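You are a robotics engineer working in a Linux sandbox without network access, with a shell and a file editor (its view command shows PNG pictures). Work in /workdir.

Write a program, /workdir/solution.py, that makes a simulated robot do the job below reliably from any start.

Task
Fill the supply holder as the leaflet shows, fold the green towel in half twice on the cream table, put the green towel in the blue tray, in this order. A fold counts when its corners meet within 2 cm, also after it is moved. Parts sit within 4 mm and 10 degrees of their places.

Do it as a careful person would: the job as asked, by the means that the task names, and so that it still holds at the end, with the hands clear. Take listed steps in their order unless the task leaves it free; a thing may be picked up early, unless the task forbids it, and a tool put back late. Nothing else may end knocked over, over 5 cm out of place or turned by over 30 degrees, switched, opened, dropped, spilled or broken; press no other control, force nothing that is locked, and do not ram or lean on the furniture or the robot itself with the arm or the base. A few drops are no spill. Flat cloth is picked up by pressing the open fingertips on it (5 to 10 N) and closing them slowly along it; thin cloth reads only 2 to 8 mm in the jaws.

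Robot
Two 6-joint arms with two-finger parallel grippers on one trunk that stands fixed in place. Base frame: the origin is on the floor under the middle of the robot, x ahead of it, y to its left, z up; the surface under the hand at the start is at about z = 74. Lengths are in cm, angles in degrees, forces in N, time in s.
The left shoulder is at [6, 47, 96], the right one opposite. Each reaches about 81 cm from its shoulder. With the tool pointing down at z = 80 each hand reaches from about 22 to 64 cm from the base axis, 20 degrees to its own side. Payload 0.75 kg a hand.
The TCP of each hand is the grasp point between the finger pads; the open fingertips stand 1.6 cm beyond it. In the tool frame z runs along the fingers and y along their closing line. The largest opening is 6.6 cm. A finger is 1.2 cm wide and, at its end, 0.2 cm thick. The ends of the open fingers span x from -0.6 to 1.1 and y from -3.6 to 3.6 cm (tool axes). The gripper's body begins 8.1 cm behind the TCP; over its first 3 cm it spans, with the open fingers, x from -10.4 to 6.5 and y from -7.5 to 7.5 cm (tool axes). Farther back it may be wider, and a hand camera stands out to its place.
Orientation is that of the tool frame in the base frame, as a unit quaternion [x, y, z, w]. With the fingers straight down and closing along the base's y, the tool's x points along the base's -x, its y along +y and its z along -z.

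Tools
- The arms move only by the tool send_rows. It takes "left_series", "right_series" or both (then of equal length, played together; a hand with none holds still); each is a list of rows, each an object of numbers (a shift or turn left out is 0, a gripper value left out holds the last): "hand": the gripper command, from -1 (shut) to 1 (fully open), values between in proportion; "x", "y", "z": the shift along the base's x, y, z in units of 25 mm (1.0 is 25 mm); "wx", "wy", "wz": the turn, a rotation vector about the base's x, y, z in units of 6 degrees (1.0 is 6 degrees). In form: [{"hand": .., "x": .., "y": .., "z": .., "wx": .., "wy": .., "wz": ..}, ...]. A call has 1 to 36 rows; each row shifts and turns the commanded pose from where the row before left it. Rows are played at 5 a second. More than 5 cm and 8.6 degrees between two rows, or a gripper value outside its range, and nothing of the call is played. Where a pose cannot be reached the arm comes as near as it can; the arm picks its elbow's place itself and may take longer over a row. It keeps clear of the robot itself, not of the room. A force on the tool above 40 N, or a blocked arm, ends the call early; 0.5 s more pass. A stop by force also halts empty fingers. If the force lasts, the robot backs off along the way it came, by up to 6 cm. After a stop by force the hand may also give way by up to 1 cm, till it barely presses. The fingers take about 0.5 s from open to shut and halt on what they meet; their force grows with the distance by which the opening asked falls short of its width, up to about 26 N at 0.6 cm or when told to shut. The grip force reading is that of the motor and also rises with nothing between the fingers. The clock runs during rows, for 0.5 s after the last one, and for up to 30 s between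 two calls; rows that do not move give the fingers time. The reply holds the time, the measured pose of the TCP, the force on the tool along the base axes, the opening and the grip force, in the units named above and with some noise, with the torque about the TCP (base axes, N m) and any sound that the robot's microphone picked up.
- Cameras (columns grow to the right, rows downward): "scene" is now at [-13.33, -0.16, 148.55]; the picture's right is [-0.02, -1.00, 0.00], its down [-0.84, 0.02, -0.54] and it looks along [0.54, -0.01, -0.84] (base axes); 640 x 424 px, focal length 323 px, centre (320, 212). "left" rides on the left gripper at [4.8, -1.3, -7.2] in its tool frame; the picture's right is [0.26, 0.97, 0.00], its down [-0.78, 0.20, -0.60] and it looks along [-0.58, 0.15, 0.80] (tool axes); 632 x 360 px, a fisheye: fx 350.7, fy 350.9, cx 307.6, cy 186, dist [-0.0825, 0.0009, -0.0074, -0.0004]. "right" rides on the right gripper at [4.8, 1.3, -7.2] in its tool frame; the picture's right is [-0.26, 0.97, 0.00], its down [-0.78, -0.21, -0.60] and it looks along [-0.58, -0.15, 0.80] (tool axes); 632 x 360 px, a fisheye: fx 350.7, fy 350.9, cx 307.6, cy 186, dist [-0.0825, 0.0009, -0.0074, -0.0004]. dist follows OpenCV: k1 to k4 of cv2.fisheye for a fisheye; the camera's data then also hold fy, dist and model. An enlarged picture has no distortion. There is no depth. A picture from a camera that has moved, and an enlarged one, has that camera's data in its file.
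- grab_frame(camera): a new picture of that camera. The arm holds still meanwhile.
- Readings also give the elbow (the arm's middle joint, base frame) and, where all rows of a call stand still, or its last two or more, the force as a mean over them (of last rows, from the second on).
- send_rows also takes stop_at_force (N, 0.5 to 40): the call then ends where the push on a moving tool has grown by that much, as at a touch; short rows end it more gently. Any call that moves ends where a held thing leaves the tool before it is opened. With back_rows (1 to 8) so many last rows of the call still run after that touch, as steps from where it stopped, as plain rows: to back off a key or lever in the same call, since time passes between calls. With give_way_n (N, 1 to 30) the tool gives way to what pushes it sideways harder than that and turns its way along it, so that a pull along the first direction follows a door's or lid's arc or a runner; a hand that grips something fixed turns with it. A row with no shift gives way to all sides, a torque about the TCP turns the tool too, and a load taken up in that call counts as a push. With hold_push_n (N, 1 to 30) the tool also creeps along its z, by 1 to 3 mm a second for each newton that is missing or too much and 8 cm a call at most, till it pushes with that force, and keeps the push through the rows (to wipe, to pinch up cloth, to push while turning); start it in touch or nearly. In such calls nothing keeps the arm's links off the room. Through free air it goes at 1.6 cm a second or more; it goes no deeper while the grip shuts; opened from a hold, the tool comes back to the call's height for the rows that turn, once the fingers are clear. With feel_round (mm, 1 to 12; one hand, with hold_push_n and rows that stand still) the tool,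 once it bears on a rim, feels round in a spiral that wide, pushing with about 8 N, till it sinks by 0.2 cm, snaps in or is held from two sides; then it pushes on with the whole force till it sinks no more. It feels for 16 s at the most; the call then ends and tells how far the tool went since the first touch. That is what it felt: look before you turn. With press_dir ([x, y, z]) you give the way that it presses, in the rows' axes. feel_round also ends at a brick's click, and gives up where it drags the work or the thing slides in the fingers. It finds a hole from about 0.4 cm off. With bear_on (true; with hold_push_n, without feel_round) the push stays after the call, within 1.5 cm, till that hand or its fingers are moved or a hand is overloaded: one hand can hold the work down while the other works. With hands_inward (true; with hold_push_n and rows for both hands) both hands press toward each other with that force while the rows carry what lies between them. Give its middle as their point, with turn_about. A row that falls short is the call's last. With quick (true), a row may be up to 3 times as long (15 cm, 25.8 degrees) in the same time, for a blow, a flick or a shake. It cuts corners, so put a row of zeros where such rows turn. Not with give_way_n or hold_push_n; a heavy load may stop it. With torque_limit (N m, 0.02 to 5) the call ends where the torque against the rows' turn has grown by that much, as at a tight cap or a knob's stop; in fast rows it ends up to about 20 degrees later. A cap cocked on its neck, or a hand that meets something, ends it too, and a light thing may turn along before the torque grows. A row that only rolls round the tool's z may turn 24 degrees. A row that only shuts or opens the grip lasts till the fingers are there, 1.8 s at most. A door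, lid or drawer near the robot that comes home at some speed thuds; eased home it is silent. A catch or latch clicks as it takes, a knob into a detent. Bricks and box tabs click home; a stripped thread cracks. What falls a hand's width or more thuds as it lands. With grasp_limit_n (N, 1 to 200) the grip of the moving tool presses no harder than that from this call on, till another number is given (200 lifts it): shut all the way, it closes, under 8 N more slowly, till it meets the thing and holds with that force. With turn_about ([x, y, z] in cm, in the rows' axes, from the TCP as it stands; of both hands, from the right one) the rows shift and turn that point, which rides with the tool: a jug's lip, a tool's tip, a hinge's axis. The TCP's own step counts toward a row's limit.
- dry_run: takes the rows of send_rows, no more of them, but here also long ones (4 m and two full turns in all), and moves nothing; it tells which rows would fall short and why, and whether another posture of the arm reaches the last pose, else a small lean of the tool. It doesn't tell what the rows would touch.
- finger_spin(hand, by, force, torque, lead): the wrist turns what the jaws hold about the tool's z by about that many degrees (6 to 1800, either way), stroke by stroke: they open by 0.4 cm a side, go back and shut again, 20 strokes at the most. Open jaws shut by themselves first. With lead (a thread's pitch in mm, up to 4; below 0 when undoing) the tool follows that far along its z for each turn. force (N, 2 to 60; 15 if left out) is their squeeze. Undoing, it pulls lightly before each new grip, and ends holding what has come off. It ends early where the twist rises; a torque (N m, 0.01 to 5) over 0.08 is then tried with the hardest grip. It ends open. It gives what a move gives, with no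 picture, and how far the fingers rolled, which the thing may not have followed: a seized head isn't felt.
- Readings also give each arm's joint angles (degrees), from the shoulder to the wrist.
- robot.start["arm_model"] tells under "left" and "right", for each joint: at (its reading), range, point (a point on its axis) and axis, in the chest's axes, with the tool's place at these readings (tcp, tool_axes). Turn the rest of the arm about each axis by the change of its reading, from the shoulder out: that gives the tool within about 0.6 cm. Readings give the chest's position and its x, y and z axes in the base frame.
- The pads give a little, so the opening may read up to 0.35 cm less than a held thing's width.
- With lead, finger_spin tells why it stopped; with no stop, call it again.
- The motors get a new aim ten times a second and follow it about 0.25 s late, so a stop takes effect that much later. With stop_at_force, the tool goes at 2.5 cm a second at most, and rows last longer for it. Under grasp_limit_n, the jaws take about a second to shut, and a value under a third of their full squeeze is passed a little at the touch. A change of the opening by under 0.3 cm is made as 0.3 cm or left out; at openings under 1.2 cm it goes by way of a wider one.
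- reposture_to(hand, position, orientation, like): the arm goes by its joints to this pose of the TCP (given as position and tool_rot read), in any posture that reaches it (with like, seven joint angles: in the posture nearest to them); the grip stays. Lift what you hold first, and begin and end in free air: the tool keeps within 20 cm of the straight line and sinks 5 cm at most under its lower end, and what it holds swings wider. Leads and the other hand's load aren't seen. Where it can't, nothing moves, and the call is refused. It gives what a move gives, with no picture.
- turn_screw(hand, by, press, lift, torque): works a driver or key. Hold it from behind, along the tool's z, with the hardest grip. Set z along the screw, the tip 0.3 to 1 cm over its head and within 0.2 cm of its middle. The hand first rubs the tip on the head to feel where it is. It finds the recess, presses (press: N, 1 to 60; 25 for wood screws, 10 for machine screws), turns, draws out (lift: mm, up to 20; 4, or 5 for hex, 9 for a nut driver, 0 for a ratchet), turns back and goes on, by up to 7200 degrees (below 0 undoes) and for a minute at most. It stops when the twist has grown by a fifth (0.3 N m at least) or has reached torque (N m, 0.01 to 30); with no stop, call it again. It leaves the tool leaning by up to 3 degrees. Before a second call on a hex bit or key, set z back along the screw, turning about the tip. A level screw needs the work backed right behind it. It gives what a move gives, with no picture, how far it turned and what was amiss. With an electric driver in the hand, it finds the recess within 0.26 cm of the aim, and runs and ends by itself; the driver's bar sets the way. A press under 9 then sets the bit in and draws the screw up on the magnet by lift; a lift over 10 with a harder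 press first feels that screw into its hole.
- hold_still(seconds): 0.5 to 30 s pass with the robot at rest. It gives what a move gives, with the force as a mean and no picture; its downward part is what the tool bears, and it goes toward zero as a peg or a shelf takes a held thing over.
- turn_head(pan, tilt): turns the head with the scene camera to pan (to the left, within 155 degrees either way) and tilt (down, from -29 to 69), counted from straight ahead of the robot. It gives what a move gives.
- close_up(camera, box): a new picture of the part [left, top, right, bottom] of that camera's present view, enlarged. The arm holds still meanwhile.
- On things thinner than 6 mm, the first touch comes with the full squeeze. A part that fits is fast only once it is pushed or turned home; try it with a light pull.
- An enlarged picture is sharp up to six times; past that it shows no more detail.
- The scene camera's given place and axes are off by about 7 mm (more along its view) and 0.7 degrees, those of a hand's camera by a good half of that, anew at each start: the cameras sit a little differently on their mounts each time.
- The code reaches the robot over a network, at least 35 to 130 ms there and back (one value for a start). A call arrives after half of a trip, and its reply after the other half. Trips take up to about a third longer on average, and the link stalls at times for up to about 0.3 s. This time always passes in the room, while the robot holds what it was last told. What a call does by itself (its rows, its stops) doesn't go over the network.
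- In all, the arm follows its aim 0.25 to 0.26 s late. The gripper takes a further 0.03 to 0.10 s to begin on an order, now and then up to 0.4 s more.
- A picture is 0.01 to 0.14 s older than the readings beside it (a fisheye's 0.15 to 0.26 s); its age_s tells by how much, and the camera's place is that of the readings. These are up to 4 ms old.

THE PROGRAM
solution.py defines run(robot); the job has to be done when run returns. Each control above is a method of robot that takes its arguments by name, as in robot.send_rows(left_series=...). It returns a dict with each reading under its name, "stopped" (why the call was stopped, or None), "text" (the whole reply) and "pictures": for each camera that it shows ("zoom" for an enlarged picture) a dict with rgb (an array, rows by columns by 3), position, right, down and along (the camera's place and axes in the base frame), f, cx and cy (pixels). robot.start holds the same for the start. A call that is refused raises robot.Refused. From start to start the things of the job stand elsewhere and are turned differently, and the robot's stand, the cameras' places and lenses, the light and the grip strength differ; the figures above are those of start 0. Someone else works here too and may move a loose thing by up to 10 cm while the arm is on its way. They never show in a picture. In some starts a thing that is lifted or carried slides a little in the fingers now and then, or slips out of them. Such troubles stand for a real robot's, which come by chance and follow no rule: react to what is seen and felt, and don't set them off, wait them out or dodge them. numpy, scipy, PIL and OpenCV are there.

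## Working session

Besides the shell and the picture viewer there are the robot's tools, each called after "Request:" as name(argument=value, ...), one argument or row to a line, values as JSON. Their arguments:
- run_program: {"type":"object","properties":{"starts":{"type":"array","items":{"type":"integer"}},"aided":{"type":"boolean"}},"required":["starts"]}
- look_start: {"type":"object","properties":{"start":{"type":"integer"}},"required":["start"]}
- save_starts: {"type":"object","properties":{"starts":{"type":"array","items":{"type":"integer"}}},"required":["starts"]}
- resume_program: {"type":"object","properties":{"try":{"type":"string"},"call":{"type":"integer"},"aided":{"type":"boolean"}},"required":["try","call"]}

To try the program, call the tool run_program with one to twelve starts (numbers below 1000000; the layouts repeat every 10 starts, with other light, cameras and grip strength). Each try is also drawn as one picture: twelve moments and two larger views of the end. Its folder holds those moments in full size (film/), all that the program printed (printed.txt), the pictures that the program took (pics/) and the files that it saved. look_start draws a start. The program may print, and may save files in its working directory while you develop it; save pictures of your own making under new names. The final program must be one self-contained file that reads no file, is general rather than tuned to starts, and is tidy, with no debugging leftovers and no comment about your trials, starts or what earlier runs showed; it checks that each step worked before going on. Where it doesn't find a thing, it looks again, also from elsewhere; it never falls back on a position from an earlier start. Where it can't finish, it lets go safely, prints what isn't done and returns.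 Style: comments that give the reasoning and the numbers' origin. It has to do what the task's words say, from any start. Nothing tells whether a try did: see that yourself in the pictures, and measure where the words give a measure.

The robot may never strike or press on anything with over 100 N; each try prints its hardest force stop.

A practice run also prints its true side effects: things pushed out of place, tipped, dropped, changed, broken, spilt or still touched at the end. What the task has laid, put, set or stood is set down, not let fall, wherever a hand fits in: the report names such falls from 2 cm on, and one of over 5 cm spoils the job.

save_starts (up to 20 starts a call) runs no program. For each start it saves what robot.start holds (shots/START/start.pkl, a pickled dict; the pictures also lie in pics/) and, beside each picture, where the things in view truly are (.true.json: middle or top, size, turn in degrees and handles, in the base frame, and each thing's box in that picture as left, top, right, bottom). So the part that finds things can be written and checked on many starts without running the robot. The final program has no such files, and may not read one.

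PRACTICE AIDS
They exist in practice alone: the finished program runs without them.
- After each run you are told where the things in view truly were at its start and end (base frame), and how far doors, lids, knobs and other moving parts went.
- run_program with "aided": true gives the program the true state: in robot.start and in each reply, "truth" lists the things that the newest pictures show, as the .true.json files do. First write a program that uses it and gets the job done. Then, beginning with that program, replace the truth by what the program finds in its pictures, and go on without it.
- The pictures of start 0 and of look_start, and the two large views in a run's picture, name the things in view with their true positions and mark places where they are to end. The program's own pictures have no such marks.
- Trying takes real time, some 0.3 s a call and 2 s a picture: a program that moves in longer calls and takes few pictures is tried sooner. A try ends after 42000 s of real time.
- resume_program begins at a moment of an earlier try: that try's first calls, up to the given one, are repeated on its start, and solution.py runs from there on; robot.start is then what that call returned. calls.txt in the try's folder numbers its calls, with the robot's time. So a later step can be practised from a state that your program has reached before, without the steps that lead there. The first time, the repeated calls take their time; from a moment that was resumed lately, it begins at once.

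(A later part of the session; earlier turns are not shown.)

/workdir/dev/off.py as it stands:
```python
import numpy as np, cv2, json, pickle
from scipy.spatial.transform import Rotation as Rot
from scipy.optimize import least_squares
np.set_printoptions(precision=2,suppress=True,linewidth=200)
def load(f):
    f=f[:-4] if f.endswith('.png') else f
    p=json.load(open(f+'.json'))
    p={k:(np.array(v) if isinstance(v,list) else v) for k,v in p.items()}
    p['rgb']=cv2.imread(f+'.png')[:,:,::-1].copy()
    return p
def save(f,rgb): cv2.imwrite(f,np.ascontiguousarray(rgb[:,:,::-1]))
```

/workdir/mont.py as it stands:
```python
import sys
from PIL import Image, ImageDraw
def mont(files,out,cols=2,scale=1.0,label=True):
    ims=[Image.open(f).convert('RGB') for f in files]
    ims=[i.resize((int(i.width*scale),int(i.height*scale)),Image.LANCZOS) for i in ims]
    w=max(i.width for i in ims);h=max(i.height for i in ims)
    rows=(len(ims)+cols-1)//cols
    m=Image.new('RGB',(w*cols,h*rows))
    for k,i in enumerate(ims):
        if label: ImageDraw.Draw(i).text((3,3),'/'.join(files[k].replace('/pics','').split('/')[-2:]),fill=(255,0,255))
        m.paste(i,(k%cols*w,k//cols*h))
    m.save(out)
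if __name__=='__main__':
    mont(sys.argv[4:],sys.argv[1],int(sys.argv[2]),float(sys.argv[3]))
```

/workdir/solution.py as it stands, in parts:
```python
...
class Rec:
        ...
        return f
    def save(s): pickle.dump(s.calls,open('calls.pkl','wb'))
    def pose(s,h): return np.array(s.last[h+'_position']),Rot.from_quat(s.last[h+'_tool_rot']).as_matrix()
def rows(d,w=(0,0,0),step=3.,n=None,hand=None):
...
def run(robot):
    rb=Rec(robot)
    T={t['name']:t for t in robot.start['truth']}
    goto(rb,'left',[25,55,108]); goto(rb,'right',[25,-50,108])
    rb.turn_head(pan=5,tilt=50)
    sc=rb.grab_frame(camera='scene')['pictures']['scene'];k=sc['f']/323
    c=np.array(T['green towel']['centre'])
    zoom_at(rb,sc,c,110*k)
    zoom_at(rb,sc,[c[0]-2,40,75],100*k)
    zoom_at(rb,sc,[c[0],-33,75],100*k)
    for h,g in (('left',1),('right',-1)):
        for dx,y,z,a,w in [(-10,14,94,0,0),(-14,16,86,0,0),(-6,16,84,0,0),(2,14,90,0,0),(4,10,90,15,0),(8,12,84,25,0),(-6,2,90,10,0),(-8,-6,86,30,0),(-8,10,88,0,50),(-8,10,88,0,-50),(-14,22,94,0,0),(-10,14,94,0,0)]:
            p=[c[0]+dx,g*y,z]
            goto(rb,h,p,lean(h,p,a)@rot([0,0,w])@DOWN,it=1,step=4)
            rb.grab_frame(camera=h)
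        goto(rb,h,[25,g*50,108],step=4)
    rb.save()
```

View /workdir/pics/a.png

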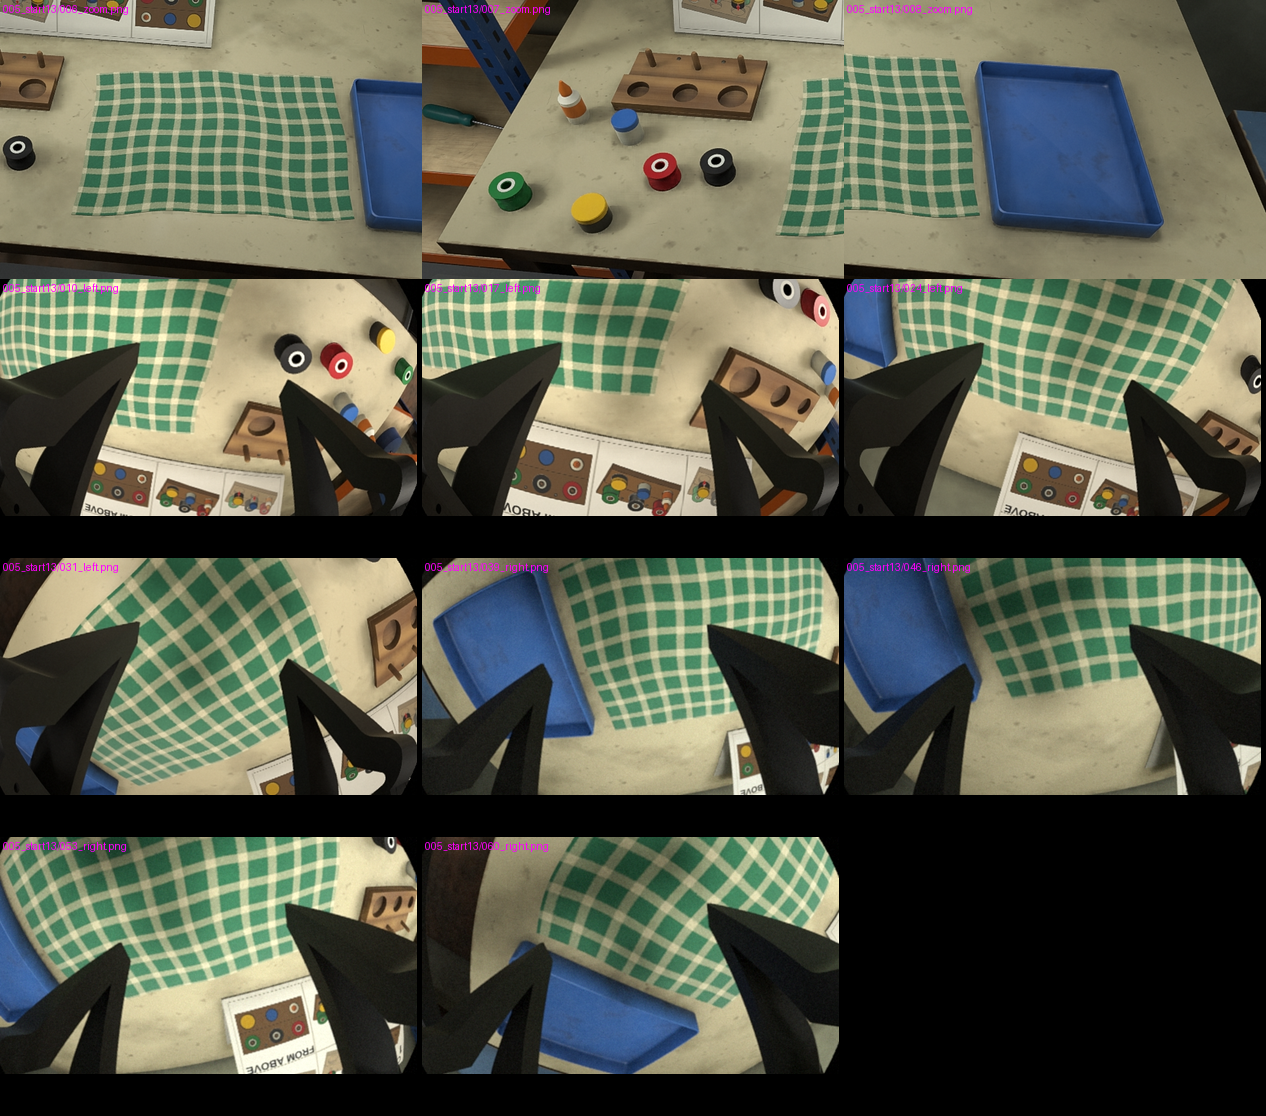

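```bash
mkdir -p /workdir/src; cd /workdir
cat > src/10_geometry.py <<'E'
import copy
import itertools

import cv2
import numpy as np
from scipy.optimize import least_squares
from scipy.spatial.transform import Rotation

TABLE = 74.0                       # height of the table top (task text)
UP = np.array([0.0, 0.0, 1.0])
DOWN = np.diag([-1.0, 1.0, -1.0])  # fingers straight down, closing along y
TIP = 1.6                          # open fingertips beyond the TCP (task text)


class Trouble(Exception):
    """A step did not work and cannot be mended."""


# ---------------------------------------------------------------- geometry

def rot(degrees):
    """Rotation matrix of a rotation vector in degrees."""
    return Rotation.from_rotvec(np.asarray(degrees, float), degrees=True).as_matrix()


def rotvec(matrix):
    return Rotation.from_matrix(matrix).as_rotvec(degrees=True)


def unit(v):
    v = np.asarray(v, float)
    return v / (np.linalg.norm(v, axis=-1, keepdims=True) + 1e-12)


def norm(v):
    return np.linalg.norm(v, axis=-1)


def at(xy, z):
    """The point(s) xy at height z."""
    xy = np.asarray(xy, float)[..., :2]
    return np.concatenate([xy, np.full(xy.shape[:-1] + (1,), float(z))], axis=-1)


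def sample(image, uv, outside=0):
    """Bilinear look-up of an image at an array of pixel places."""
    flat = np.nan_to_num(np.asarray(uv, np.float32).reshape(-1, 2), nan=-9).clip(-9, 30000)
    rows = np.pad(flat, ((0, -len(flat) % 1024), (0, 0))).reshape(-1, 1024, 2)  # remap limits its width
    out = cv2.remap(image, rows, None, cv2.INTER_LINEAR, borderValue=(outside,) * 3)
    return out.reshape((-1,) + image.shape[2:])[:len(flat)].reshape(np.shape(uv)[:-1] + image.shape[2:])


def blur(image, sigma):
    return cv2.GaussianBlur(image.astype(np.float32), (0, 0), sigma)


def disc(radius):
    size = 2 * int(round(radius)) + 1
    return cv2.getStructuringElement(cv2.MORPH_ELLIPSE, (size, size))


class View:
    """A picture with its camera (pinhole or fisheye)."""

    def __init__(self, picture):
        self.rgb = np.ascontiguousarray(picture["rgb"], np.uint8)
        self.pos = np.array(picture["position"], float)
        u, _, vt = np.linalg.svd(np.column_stack([picture[k] for k in ("right", "down", "along")]))
        self.axes = u @ vt
        self.focal = np.array([picture["f"], picture.get("fy", picture["f"])], float)
        self.centre = np.array([picture["cx"], picture["cy"]], float)
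        self.size = np.array(self.rgb.shape[1::-1])
        self.dist = np.array(picture["dist"], float) if picture.get("model") == "fisheye" else None

    def _bend(self, angle):
        return angle * (1 + sum(k * angle ** (2 * i + 2) for i, k in enumerate(self.dist)))

    def project(self, points):
        c = (np.asarray(points, float) - self.pos) @ self.axes
        if self.dist is None:
            return self.centre + self.focal * c[..., :2] / np.maximum(c[..., 2:], 1e-3)
        r = norm(c[..., :2])[..., None] + 1e-9
        angle = np.minimum(np.arctan2(r, c[..., 2:]), 1.3)  # the lens model folds back beyond this
        return self.centre + self.focal * c[..., :2] * self._bend(angle) / r

    def rays(self, uv):
        m = (np.asarray(uv, float) - self.centre) / self.focal
        if self.dist is None:
            return unit(at(m, 1)) @ self.axes.T
        r = norm(m)[..., None] + 1e-9
        angles = np.linspace(0, 1.3, 400)
        angle = np.interp(r, self._bend(angles), angles)
        return np.concatenate([m / r * np.sin(angle), np.cos(angle)], axis=-1) @ self.axes.T

    def on_plane(self, uv, z):
        """Where the pixels' rays meet the level plane at height z."""
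        d = self.rays(uv)
        return self.pos + d * (z - self.pos[2]) / np.minimum(d[..., 2:], -1e-3)

    def inside(self, uv, margin=0):
        return np.all((uv >= margin) & (uv <= self.size - 1 - margin), axis=-1)

    def moved(self, change, pivot):
        """This view with its camera turned about pivot (change[:3], degrees) and shifted (change[3:])."""
        view, turn = copy.copy(self), rot(change[:3])
        view.axes = turn @ self.axes
        view.pos = pivot + turn @ (self.pos - pivot) + change[3:]
        return view


class Plan:
    """A square grid over a level rectangle, for looking at the table straight from above."""

    def __init__(self, low, high, cell, z):
        self.low, self.cell, self.z = np.array(low, float)[:2], cell, z
        self.shape = tuple(np.ceil((np.array(high)[:2] - self.low) / cell).astype(int))[::-1]
        self.points = self.place(np.dstack(np.meshgrid(np.arange(self.shape[1]), np.arange(self.shape[0]))))

    def place(self, ij):
        return at(self.low + np.asarray(ij) * self.cell, self.z)

    def index(self, points):
        return (np.asarray(points)[..., :2] - self.low) / self.cell

    def draw(self, view, image):
        return sample(image, view.project(self.points))
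E
cat > dev/towel_align.py <<'E'
import sys; sys.path.insert(0,'dev')
from off import *
exec(open('src/10_geometry.py').read())
def greenness(rgb):
    c=blur(rgb,0.7); return np.clip((c[...,1]-np.maximum(c[...,0],c[...,2]))/(c.sum(2)+30),0,1)
def locate(view,tcp,plan,ref,free,span=9,guess=np.zeros(6)):
    uv=np.dstack(np.meshgrid(np.arange(6,view.size[0]-6,4),np.arange(4,view.size[1]-4,4))).reshape(-1,2)
    uv=uv[sample(free,uv)>0.99]
    d=view.rays(uv); uv=uv[d[:,2]<-0.55]; d=d[d[:,2]<-0.55]
    g=greenness(view.rgb)
    def hits(x,d):
        turn=rot(x[:3]); c=tcp+turn@(view.pos-tcp)+x[3:]; e=d@turn.T
        return plan.index(c+e*(plan.z-c[2])/e[:,2:])
    obs=sample(blur(g,4),uv)[::5]; obs=(obs-obs.mean())/obs.std()
    r4=blur(ref,0.35/plan.cell)
    sh=np.array(list(itertools.product(np.arange(-2,2.1,1),repeat=2)))
    cand=[]
    a=np.arange(-span,span+.1,2)
    for w in itertools.product(a,a,a[abs(a)<=7]):
        x=guess+np.r_[w,0,0,0]
        s=sample(r4,hits(x,d[::5])[None]+sh[:,None]/plan.cell)
        sc=s@obs/len(obs)/(s.std(1)+1e-6); k=sc.argmax(); x[3:5]+=sh[k]; cand.append((sc[k],x))
    cand.sort(key=lambda c:-c[0])
    def refine(x,r,o,d):
        o=(o-o.mean())/o.std()
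        def res(x):
            s=sample(r,hits(x,d)); return (s-s.mean())/(s.std()+1e-6)-o
        def jac(x):
            return np.column_stack([(res(x+e)-res(x-e))/(2*e.max()) for e in np.diag([.1,.1,.1,.03,.03,.03])])
        f=least_squares(res,x,jac,loss='soft_l1',f_scale=0.5,max_nfev=25,x_scale=[3,3,3,1,1,1])
        return 1-np.mean(f.fun**2)/2,f.x
    best=sorted([refine(x,r4,obs,d[::5]) for _,x in cand[:8]],key=lambda c:-c[0])
    return refine(best[0][1],blur(ref,0.1/plan.cell),sample(blur(g,1),uv),d),[round(b[0],2) for b in best]
if __name__=='__main__':
  import glob,time
  for run in sys.argv[1:]:
    D=f'runs/{run}/'
    calls=pickle.load(open(D+'calls.pkl','rb'))
    sv=View(load(D+'pics/006_zoom'))
    plan=Plan([15,-35],[85,35],0.1,74.1); ref=plan.draw(sv,greenness(sv.rgb))
    out=[]
    for h in ('left','right'):
        fs=sorted(glob.glob(D+f'pics/*_{h}.png'))[1:]
        vs=[View(load(f)) for f in fs]
        free=(cv2.dilate((np.median([v.rgb.max(2) for v in vs],0)<70).astype('u1'),disc(8))==0).astype('f4')
        rs=[calls[i-1][2] for i,c in enumerate(calls) if c[0]=='grab_frame' and c[1]['camera']==h]
        for v,r in zip(vs,rs):
            tcp=np.array(r[h+'_position']);t=time.time()
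            (sc,x),al=locate(v,tcp,plan,ref,free)
            print(run,h,tcp,x,round(sc,2),round(time.time()-t,1))
            out.append((h,tcp,r[h+'_tool_rot'],r[h+'_joint angles'],x,sc))
    pickle.dump(out,open(f'dev/{run}.pkl','wb'))
E
python3 dev/towel_align.py 005_start0 > /tmp/a.txt & python3 dev/towel_align.py 005_start13 005_start25 > /tmp/b.txt; wait; cat /tmp/a.txt /tmp/b.txt | cut -c5-
```

```text
start0 left [31.72 14.76 94.  ] [ 5.16 -4.94 -3.4  -0.19  1.27  0.18] 0.89 2.0
start0 left [28.64 15.63 86.58] [ 5.15 -4.53 -5.08  0.11  0.19  0.29] 0.97 1.8
start0 left [35.31 16.26 83.4 ] [ 5.46 -3.92 -5.34 -1.04  0.36  0.04] 0.96 1.4
start0 left [44.04 13.75 89.62] [ 6.13 -4.15 -3.47 -0.77  0.41 -0.67] 0.9 2.0
start0 left [46.79 10.04 89.03] [ 6.77 -3.09 -3.1  -0.44  0.24 -0.34] 0.99 1.9
start0 left [49.95 11.91 84.98] [ 6.57 -2.3  -4.49 -0.93 -0.73 -0.32] 0.99 1.5
start0 left [36.08  2.41 89.85] [ 4.93 -5.83 -3.04  0.23  0.2  -0.53] 0.99 1.8
start0 left [34.31 -6.19 86.85] [ 5.27 -4.93 -3.85 -0.92 -0.35 -0.68] 0.97 1.6
start0 left [33.8   9.72 87.04] [ 5.34 -5.01 -4.44 -0.04  0.07 -0.24] 0.98 2.0
start0 left [33.96 10.3  88.01] [ 5.03 -4.79 -3.25 -0.1   0.3  -0.35] 0.98 2.2
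start0 left [28.64 21.54 94.74] [ 5.69 -4.38 -4.74  0.2   0.24 -0.17] 0.92 2.3
start0 left [31.86 14.88 93.82] [ 5.66 -5.17 -3.77 -0.3   0.88 -0.09] 0.9 2.4
start0 right [ 31.75 -14.68  93.97] [ 1.45  0.87 -1.56 -0.94 -0.97  1.17] 0.98 2.6
start0 right [ 28.49 -15.55  86.26] [ 1.45  0.63 -1.7  -0.63 -0.19  1.17] 0.97 2.0
start0 right [ 35.45 -16.32  83.58] [ 1.42  0.34 -1.82 -1.46 -0.29  0.84] 0.98 1.9
start0 right [ 44.08 -13.72  89.65] [ 1.58  0.58 -1.37 -0.99 -0.3   0.47] 0.98 2.5
start0 right [ 46.51 -10.21  89.02] [ 0.79  1.16 -1.41 -0.72 -0.65  0.74] 0.98 1.8
start0 right [ 50.05 -11.52  85.33] [ 2.03 -0.42 -2.16 -0.41 -0.68  0.72] 0.98 1.5
start0 right [36.23 -2.55 89.65] [ 2.07  0.08 -1.47 -0.02 -0.63  0.42] 0.98 1.8
start0 right [34.23  6.27 86.52] [ 0.47  1.68 -1.63 -0.39 -0.86  0.8 ] 0.97 1.5
start0 right [33.76 -9.73 86.87] [ 2.44  0.51 -2.48 -0.61  0.43  0.6 ] 0.97 1.5
start0 right [ 34.29 -10.75  88.03] [ 1.48  0.75 -0.49 -0.99 -0.12  0.56] 0.99 1.6
start0 right [ 28.34 -21.2   94.84] [ 1.49  0.61 -2.59 -0.74  0.1   0.73] 0.97 2.5
start0 right [ 31.91 -14.69  93.95] [ 1.73  1.19 -1.83 -1.14 -0.78  0.93] 0.98 1.5
start13 left [35.57 14.57 93.49] [ 0.18 -2.51 -0.28  0.97 -0.23 -0.38] 0.98 1.5
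start13 left [32.6  15.83 86.26] [ 0.2  -2.3  -0.56  1.56 -1.21 -0.06] 0.97 1.5
start13 left [39.62 16.17 83.73] [ 0.43 -2.37 -0.79  0.35 -1.17 -0.38] 0.98 1.9
start13 left [48.38 13.85 89.72] [ 0.52 -1.88 -0.29  0.58 -1.19 -1.04] 0.97 1.8
start13 left [50.53 10.   88.78] [ 0.85 -1.86 -0.3   0.83 -1.13 -0.48] 0.98 2.0
start13 left [53.88 11.83 84.55] [ 1.14 -1.9  -0.59  0.27 -1.84 -0.12] 0.98 1.6
start13 left [40.26  2.23 90.41] [-0.42 -3.34 -0.11  1.74 -0.75 -0.86] 0.98 2.0
start13 left [38.72 -5.93 86.73] [ 0.64 -1.57 -0.31  0.82 -0.75 -0.15] 0.98 1.8
start13 left [37.88  9.59 86.93] [-0.08 -3.26 -1.47  1.28 -1.35 -0.71] 0.98 2.1
start13 left [37.9  10.09 88.06] [ 0.24 -2.23  0.93  0.7  -1.05 -0.73] 0.98 2.2
start13 left [32.7  21.48 94.68] [ 0.29 -2.22 -1.52  1.45 -1.44 -0.78] 0.9 2.1
start13 left [36.09 14.87 94.14] [ 0.16 -2.65 -0.35  0.91 -0.51 -0.62] 0.97 2.3
start13 right [ 36.01 -14.48  93.69] [-0.06 -1.69  4.25  0.62  0.03 -1.48] 0.99 2.0
start13 right [ 32.46 -15.8   86.14] [ 0.09 -1.49  4.49  1.04  0.37 -1.03] 0.98 2.2
start13 right [ 39.7  -16.05  83.81] [-0.16 -1.66  4.61  0.29  0.21 -1.27] 0.98 2.0
start13 right [ 48.27 -14.02  89.6 ] [-0.36 -1.99  4.17  0.05 -0.14 -1.84] 0.99 2.5
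start13 right [ 50.47 -10.12  88.85] [-1.44 -1.85  4.01  0.59 -0.04 -1.31] 0.99 1.9
start13 right [ 53.91 -11.99  84.4 ] [-1.85 -2.87  3.92  0.9   0.39 -0.78] 0.98 1.5
start13 right [40.26 -1.9  90.57] [ 0.11 -2.72  3.8   1.32 -0.09 -1.47] 0.99 2.0
start13 right [38.61  6.04 86.64] [-1.19 -3.01  3.75  0.91  0.33 -0.83] 0.98 1.5
start13 right [37.83 -9.68 86.95] [ 0.93 -2.14  3.44  0.64  0.8  -1.45] 0.98 2.3
start13 right [ 38.33 -10.58  88.06] [ 0.12 -1.03  4.55  0.5  -0.23 -1.4 ] 0.99 1.6
start13 right [ 32.32 -21.33  94.8 ] [-0.26 -1.93  3.7   0.89  0.53 -1.6 ] 0.99 2.0
start13 right [ 36.18 -14.65  94.02] [-0.03 -1.59  3.97  0.44 -0.29 -1.39] 0.99 2.0
start25 left [40.32 14.65 93.46] [ 3.32 -1.51 -0.25 -0.42 -0.06 -0.68] 0.91 2.1
start25 left [36.87 16.   85.55] [ 3.43 -1.05 -1.18  0.25 -1.01 -0.47] 0.95 2.2
start25 left [44.16 15.88 84.43] [ 3.3  -0.99 -1.06 -0.9  -0.87 -0.69] 0.95 2.2
start25 left [52.94 13.75 89.78] [ 3.63 -0.3   0.26 -0.66 -0.97 -1.24] 0.94 2.3
start25 left [55.06 10.38 88.6 ] [ 4.22 -0.38  0.31 -0.45 -0.82 -1.03] 0.95 2.0
start25 left [58.33 11.95 83.82] [ 3.46 -1.05 -0.76 -0.43 -1.43 -0.63] 0.95 1.5
start25 left [44.97  1.83 91.52] [ 2.99 -1.88 -0.09  0.1  -0.93 -1.16] 0.95 2.0
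start25 left [42.76 -6.06 86.4 ] [ 3.91 -0.9  -0.48  0.22 -0.46 -1.31] 0.94 1.5
start25 left [42.4   9.96 86.94] [ 2.81 -1.92 -1.38  0.16 -1.3  -0.93] 0.95 2.1
start25 left [42.54  9.98 88.72] [ 3.54 -1.73  0.5  -0.23 -0.61 -1.01] 0.95 2.3
start25 left [37.02 21.8  94.  ] [ 3.45 -0.88 -1.98  0.07 -1.25 -0.91] 0.84 2.1
start25 left [40.61 14.63 94.14] [ 3.62 -1.16 -0.8  -0.38 -0.25 -0.93] 0.9 2.2
start25 right [ 40.57 -14.29  93.43] [ 0.73 -0.14 -0.12  0.4  -1.79 -0.16] 0.98 1.4
start25 right [ 37.22 -16.15  85.68] [ 0.43 -0.01  0.19  0.9  -1.02 -0.09] 0.96 1.7
start25 right [ 44.04 -15.86  84.38] [ 0.49 -0.04  0.    0.16 -1.18 -0.28] 0.97 1.8
start25 right [ 52.79 -13.89  89.57] [ 0.83 -0.48  0.63 -0.09 -1.17 -0.82] 0.98 1.8
start25 right [ 54.83 -10.22  88.72] [ 0.17  0.24  0.53  0.46 -1.48 -0.43] 0.98 1.6
start25 right [ 58.49 -11.57  84.45] [ 0.02  0.22  0.46  0.17 -0.82 -0.16] 0.97 1.1
start25 right [44.77 -2.27 90.63] [ 0.57 -0.54  0.03  1.25 -1.65 -0.94] 0.98 1.1
start25 right [43.19  5.89 86.61] [-0.02  0.1   0.27  0.7  -1.23 -0.39] 0.92 0.8
start25 right [42.17 -9.49 86.94] [ 1.2   0.79 -0.4   0.74 -0.52 -0.45] 0.95 1.3
start25 right [ 42.71 -10.57  88.35] [-0.21 -0.21  1.1   0.26 -1.38 -0.46] 0.99 1.6
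start25 right [ 37.04 -21.41  94.3 ] [ 0.35  0.22 -0.3   0.9  -0.98 -0.25] 0.97 2.0
start25 right [ 40.63 -14.68  94.22] [ 0.49  0.18  0.25  0.48 -1.4  -0.36] 0.98 2.0
```

```bash
cd /workdir; cat > dev/jfit.py <<'E'
import sys; sys.path.insert(0,'dev')
from off import *
exec(open('src/10_geometry.py').read())
am=pickle.load(open('shots/0/start.pkl','rb'))['arm_model']
J=[0,1,3,4,5,6]
def fk(h,q):
    m=am[h];R=np.eye(3);t=np.zeros(3)
    for j in J:
        r=rot(np.array(m['axis'][j])*(q[j]-m['at'][j]));p=np.array(m['point'][j])
        t=R@(p-r@p)+t;R=R@r
    return R@np.array(m['tool_axes']).T,R@np.array(m['tcp'])+t+[0,0,96]
for run in sys.argv[1:]:
    D=pickle.load(open(f'dev/{run}.pkl','rb'))
    Q=np.array([d[3] for d in D]);S=np.zeros_like(Q)
    for i in range(len(D)):
        prev=Q[i-1] if i%12 else np.array([-22,-20,0,100,0,100,-22.]) if i==0 else np.array([-9,-35,0,120,0,100,-9.])
        dq=Q[i]-prev;S[i]=np.where(abs(dq)>1,np.sign(dq),S[i-1]*(i%12>0)+dq*0.5).clip(-1,1)
    print(run,'fk check',np.abs([fk(d[0],d[3])[1]-d[1] for d in D]).max())
    for useb in (0,1):
        def res(v,raw=False):
            out=[]
            for d,s in zip(D,S):
                k=6+(18 if d[0]=='right' else 0);off=np.zeros(7);off[J]=v[k:k+6]+useb*v[k+6:k+12]*s[J]
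                R0,p0=fk(d[0],d[3]);R1,p1=fk(d[0],np.array(d[3])+off)
                p1=p1+R1@v[k+15:k+18];R1=R1@rot(v[k+12:k+15])
                Rs=rot(v[:3]);c=np.array([45,0,74]);p1=c+Rs@(p1-c)+v[3:6];R1=Rs@R1
                out.append(np.r_[rotvec(R1@R0.T)-d[4][:3],p1-p0-d[4][3:]])
            out=np.array(out)
            if raw:return out
            pr=np.r_[[.7]*3,[1]*3,([5]*6+[1]*6+[.4]*3+[.3]*3)*2]
            return np.r_[(out/[.3,.3,.3,.12,.12,.12]).ravel(),v/pr]
        v=least_squares(res,np.zeros(42)).x
        print(' rms',res(v,True).std(0),'scene',v[:6])
        if useb:
            for k in (6,24): print('   off',v[k:k+6],'play',v[k+6:k+12],'mount',v[k+12:k+18])
E
python3 dev/jfit.py 005_start0 005_start13 005_start25
```

```text
005_start0 fk check 0.0678205837982091
 rms [0.42 0.43 0.45 0.31 0.33 0.21] scene [ 0.08  0.14 -0.34 -1.16 -0.68  0.97]
 rms [0.43 0.45 0.33 0.26 0.19 0.2 ] scene [-0.07  0.15 -0.3  -1.21 -0.77  0.92]
   off [ 1.31  1.13 -0.5  -7.44  1.19  0.53] play [-0.25 -0.12 -0.23  0.07 -0.44 -0.27] mount [-0.06 -0.52 -0.    0.1   0.1   0.63]
   off [-0.61  1.14 -1.04  1.99 -0.54  0.04] play [-0.3  -0.22 -0.38  0.06 -0.46 -0.49] mount [ 0.02 -0.47  0.   -0.11 -0.28 -0.1 ]
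005_start13 fk check 0.07652921561958692
 rms [0.39 0.33 0.47 0.38 0.34 0.23] scene [ 0.06  0.22 -1.05 -0.05 -1.03 -0.69]
 rms [0.44 0.35 0.31 0.28 0.2  0.21] scene [ 0.21  0.09 -1.02  0.04 -0.81 -0.7 ]
   off [ 0.07  0.18 -0.03 -2.13 -1.64  1.53] play [-0.45 -0.11 -0.36  0.38 -0.38 -0.47] mount [ 0.03 -0.04 -0.01  0.13 -0.27 -0.2 ]
   off [ 0.72  0.89 -1.32 -1.23 -0.79 -4.01] play [-0.22 -0.04 -0.27  0.03 -0.19 -0.29] mount [ 0.3  -0.08 -0.03 -0.37  0.07  0.61]
005_start25 fk check 0.0745660599828426
 rms [0.32 0.34 0.47 0.34 0.34 0.22] scene [ 0.3  -0.35  0.08  0.1  -1.11 -0.1 ]
 rms [0.35 0.41 0.32 0.26 0.2  0.19] scene [ 0.29 -0.28  0.09  0.05 -1.16 -0.22]
   off [ 0.51  0.59  0.01 -2.86  0.76  0.66] play [-0.31 -0.1  -0.39  0.   -0.34 -0.44] mount [-0.29 -0.02 -0.    0.29 -0.13  0.15]
   off [-0.06  1.09 -1.88  0.18  1.63 -0.18] play [-0.29 -0.22 -0.43  0.12 -0.34 -0.36] mount [-0.6  -0.45 -0.   -0.39 -0.16  0.06]
```

```bash
cd /workdir; python3 - <<'E'
import sys; sys.path.insert(0,'dev')
from off import *
exec(open('src/10_geometry.py').read())
import glob
ims=[]
for h in ('left','right'):
  for run in ('005_start0','005_start13','005_start25'):
    vs=[View(load(f)) for f in sorted(glob.glob(f'runs/{run}/pics/*_{h}.png'))[1:]]
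    m=np.median([v.rgb for v in vs],0).astype('u1')
    ims.append(m[70:230,150:490])
g=np.vstack([np.hstack(ims[0:2]),np.hstack(ims[3:5])])
g=(255*(g/255.)**0.55).astype('u1')
save('pics/a.png',cv2.resize(g,None,fx=2,fy=2,interpolation=cv2.INTER_CUBIC))
# nominal tips
for i in range(3):
    s=pickle.load(open(f'shots/{i}/start.pkl','rb'))
    for h in ('left','right'):
        v=View(s['pictures'][h]);R=Rot.from_quat(s[h+'_tool_rot']).as_matrix();p=np.array(s[h+'_position'])
        print(h,R.T@(v.pos-p),[v.project(p+R@np.array([x,y,1.6])) for y in (-3.3,3.3) for x in (0.6,-0.6)])
sv=View(load('runs/005_start0/pics/006_zoom'));pl=Plan([22,-22],[62,28],0.05,74.1)
save('pics/b.png',pl.draw(sv,sv.rgb).transpose(1,0,2)[::-1,::-1])
E
```

```text
left [ 4.77 -1.21 -7.31] [array([197.19,  96.8 ]), array([192.95, 132.81]), array([414.09, 147.74]), array([399.31, 178.55])]
right [ 4.83  1.19 -7.19] [array([199.15, 151.56]), array([214.12, 182.41]), array([417.72, 100.28]), array([421.8 , 136.39])]
left [ 4.89 -1.33 -7.28] [array([201.29, 101.78]), array([196.97, 137.53]), array([417.1 , 152.71]), array([402.22, 183.1 ])]
right [ 4.83  1.31 -7.2 ] [array([196.54, 151.93]), array([211.48, 182.63]), array([414.38, 101.05]), array([418.6 , 137.16])]
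left [ 4.76 -1.32 -7.29] [array([202.25,  98.19]), array([197.82, 134.3 ]), array([419.06, 149.49]), array([404.17, 180.21])]
right [ 4.86  1.24 -7.2 ] [array([199.82, 152.82]), array([214.79, 183.51]), array([417.64, 101.55]), array([421.82, 137.57])]
```

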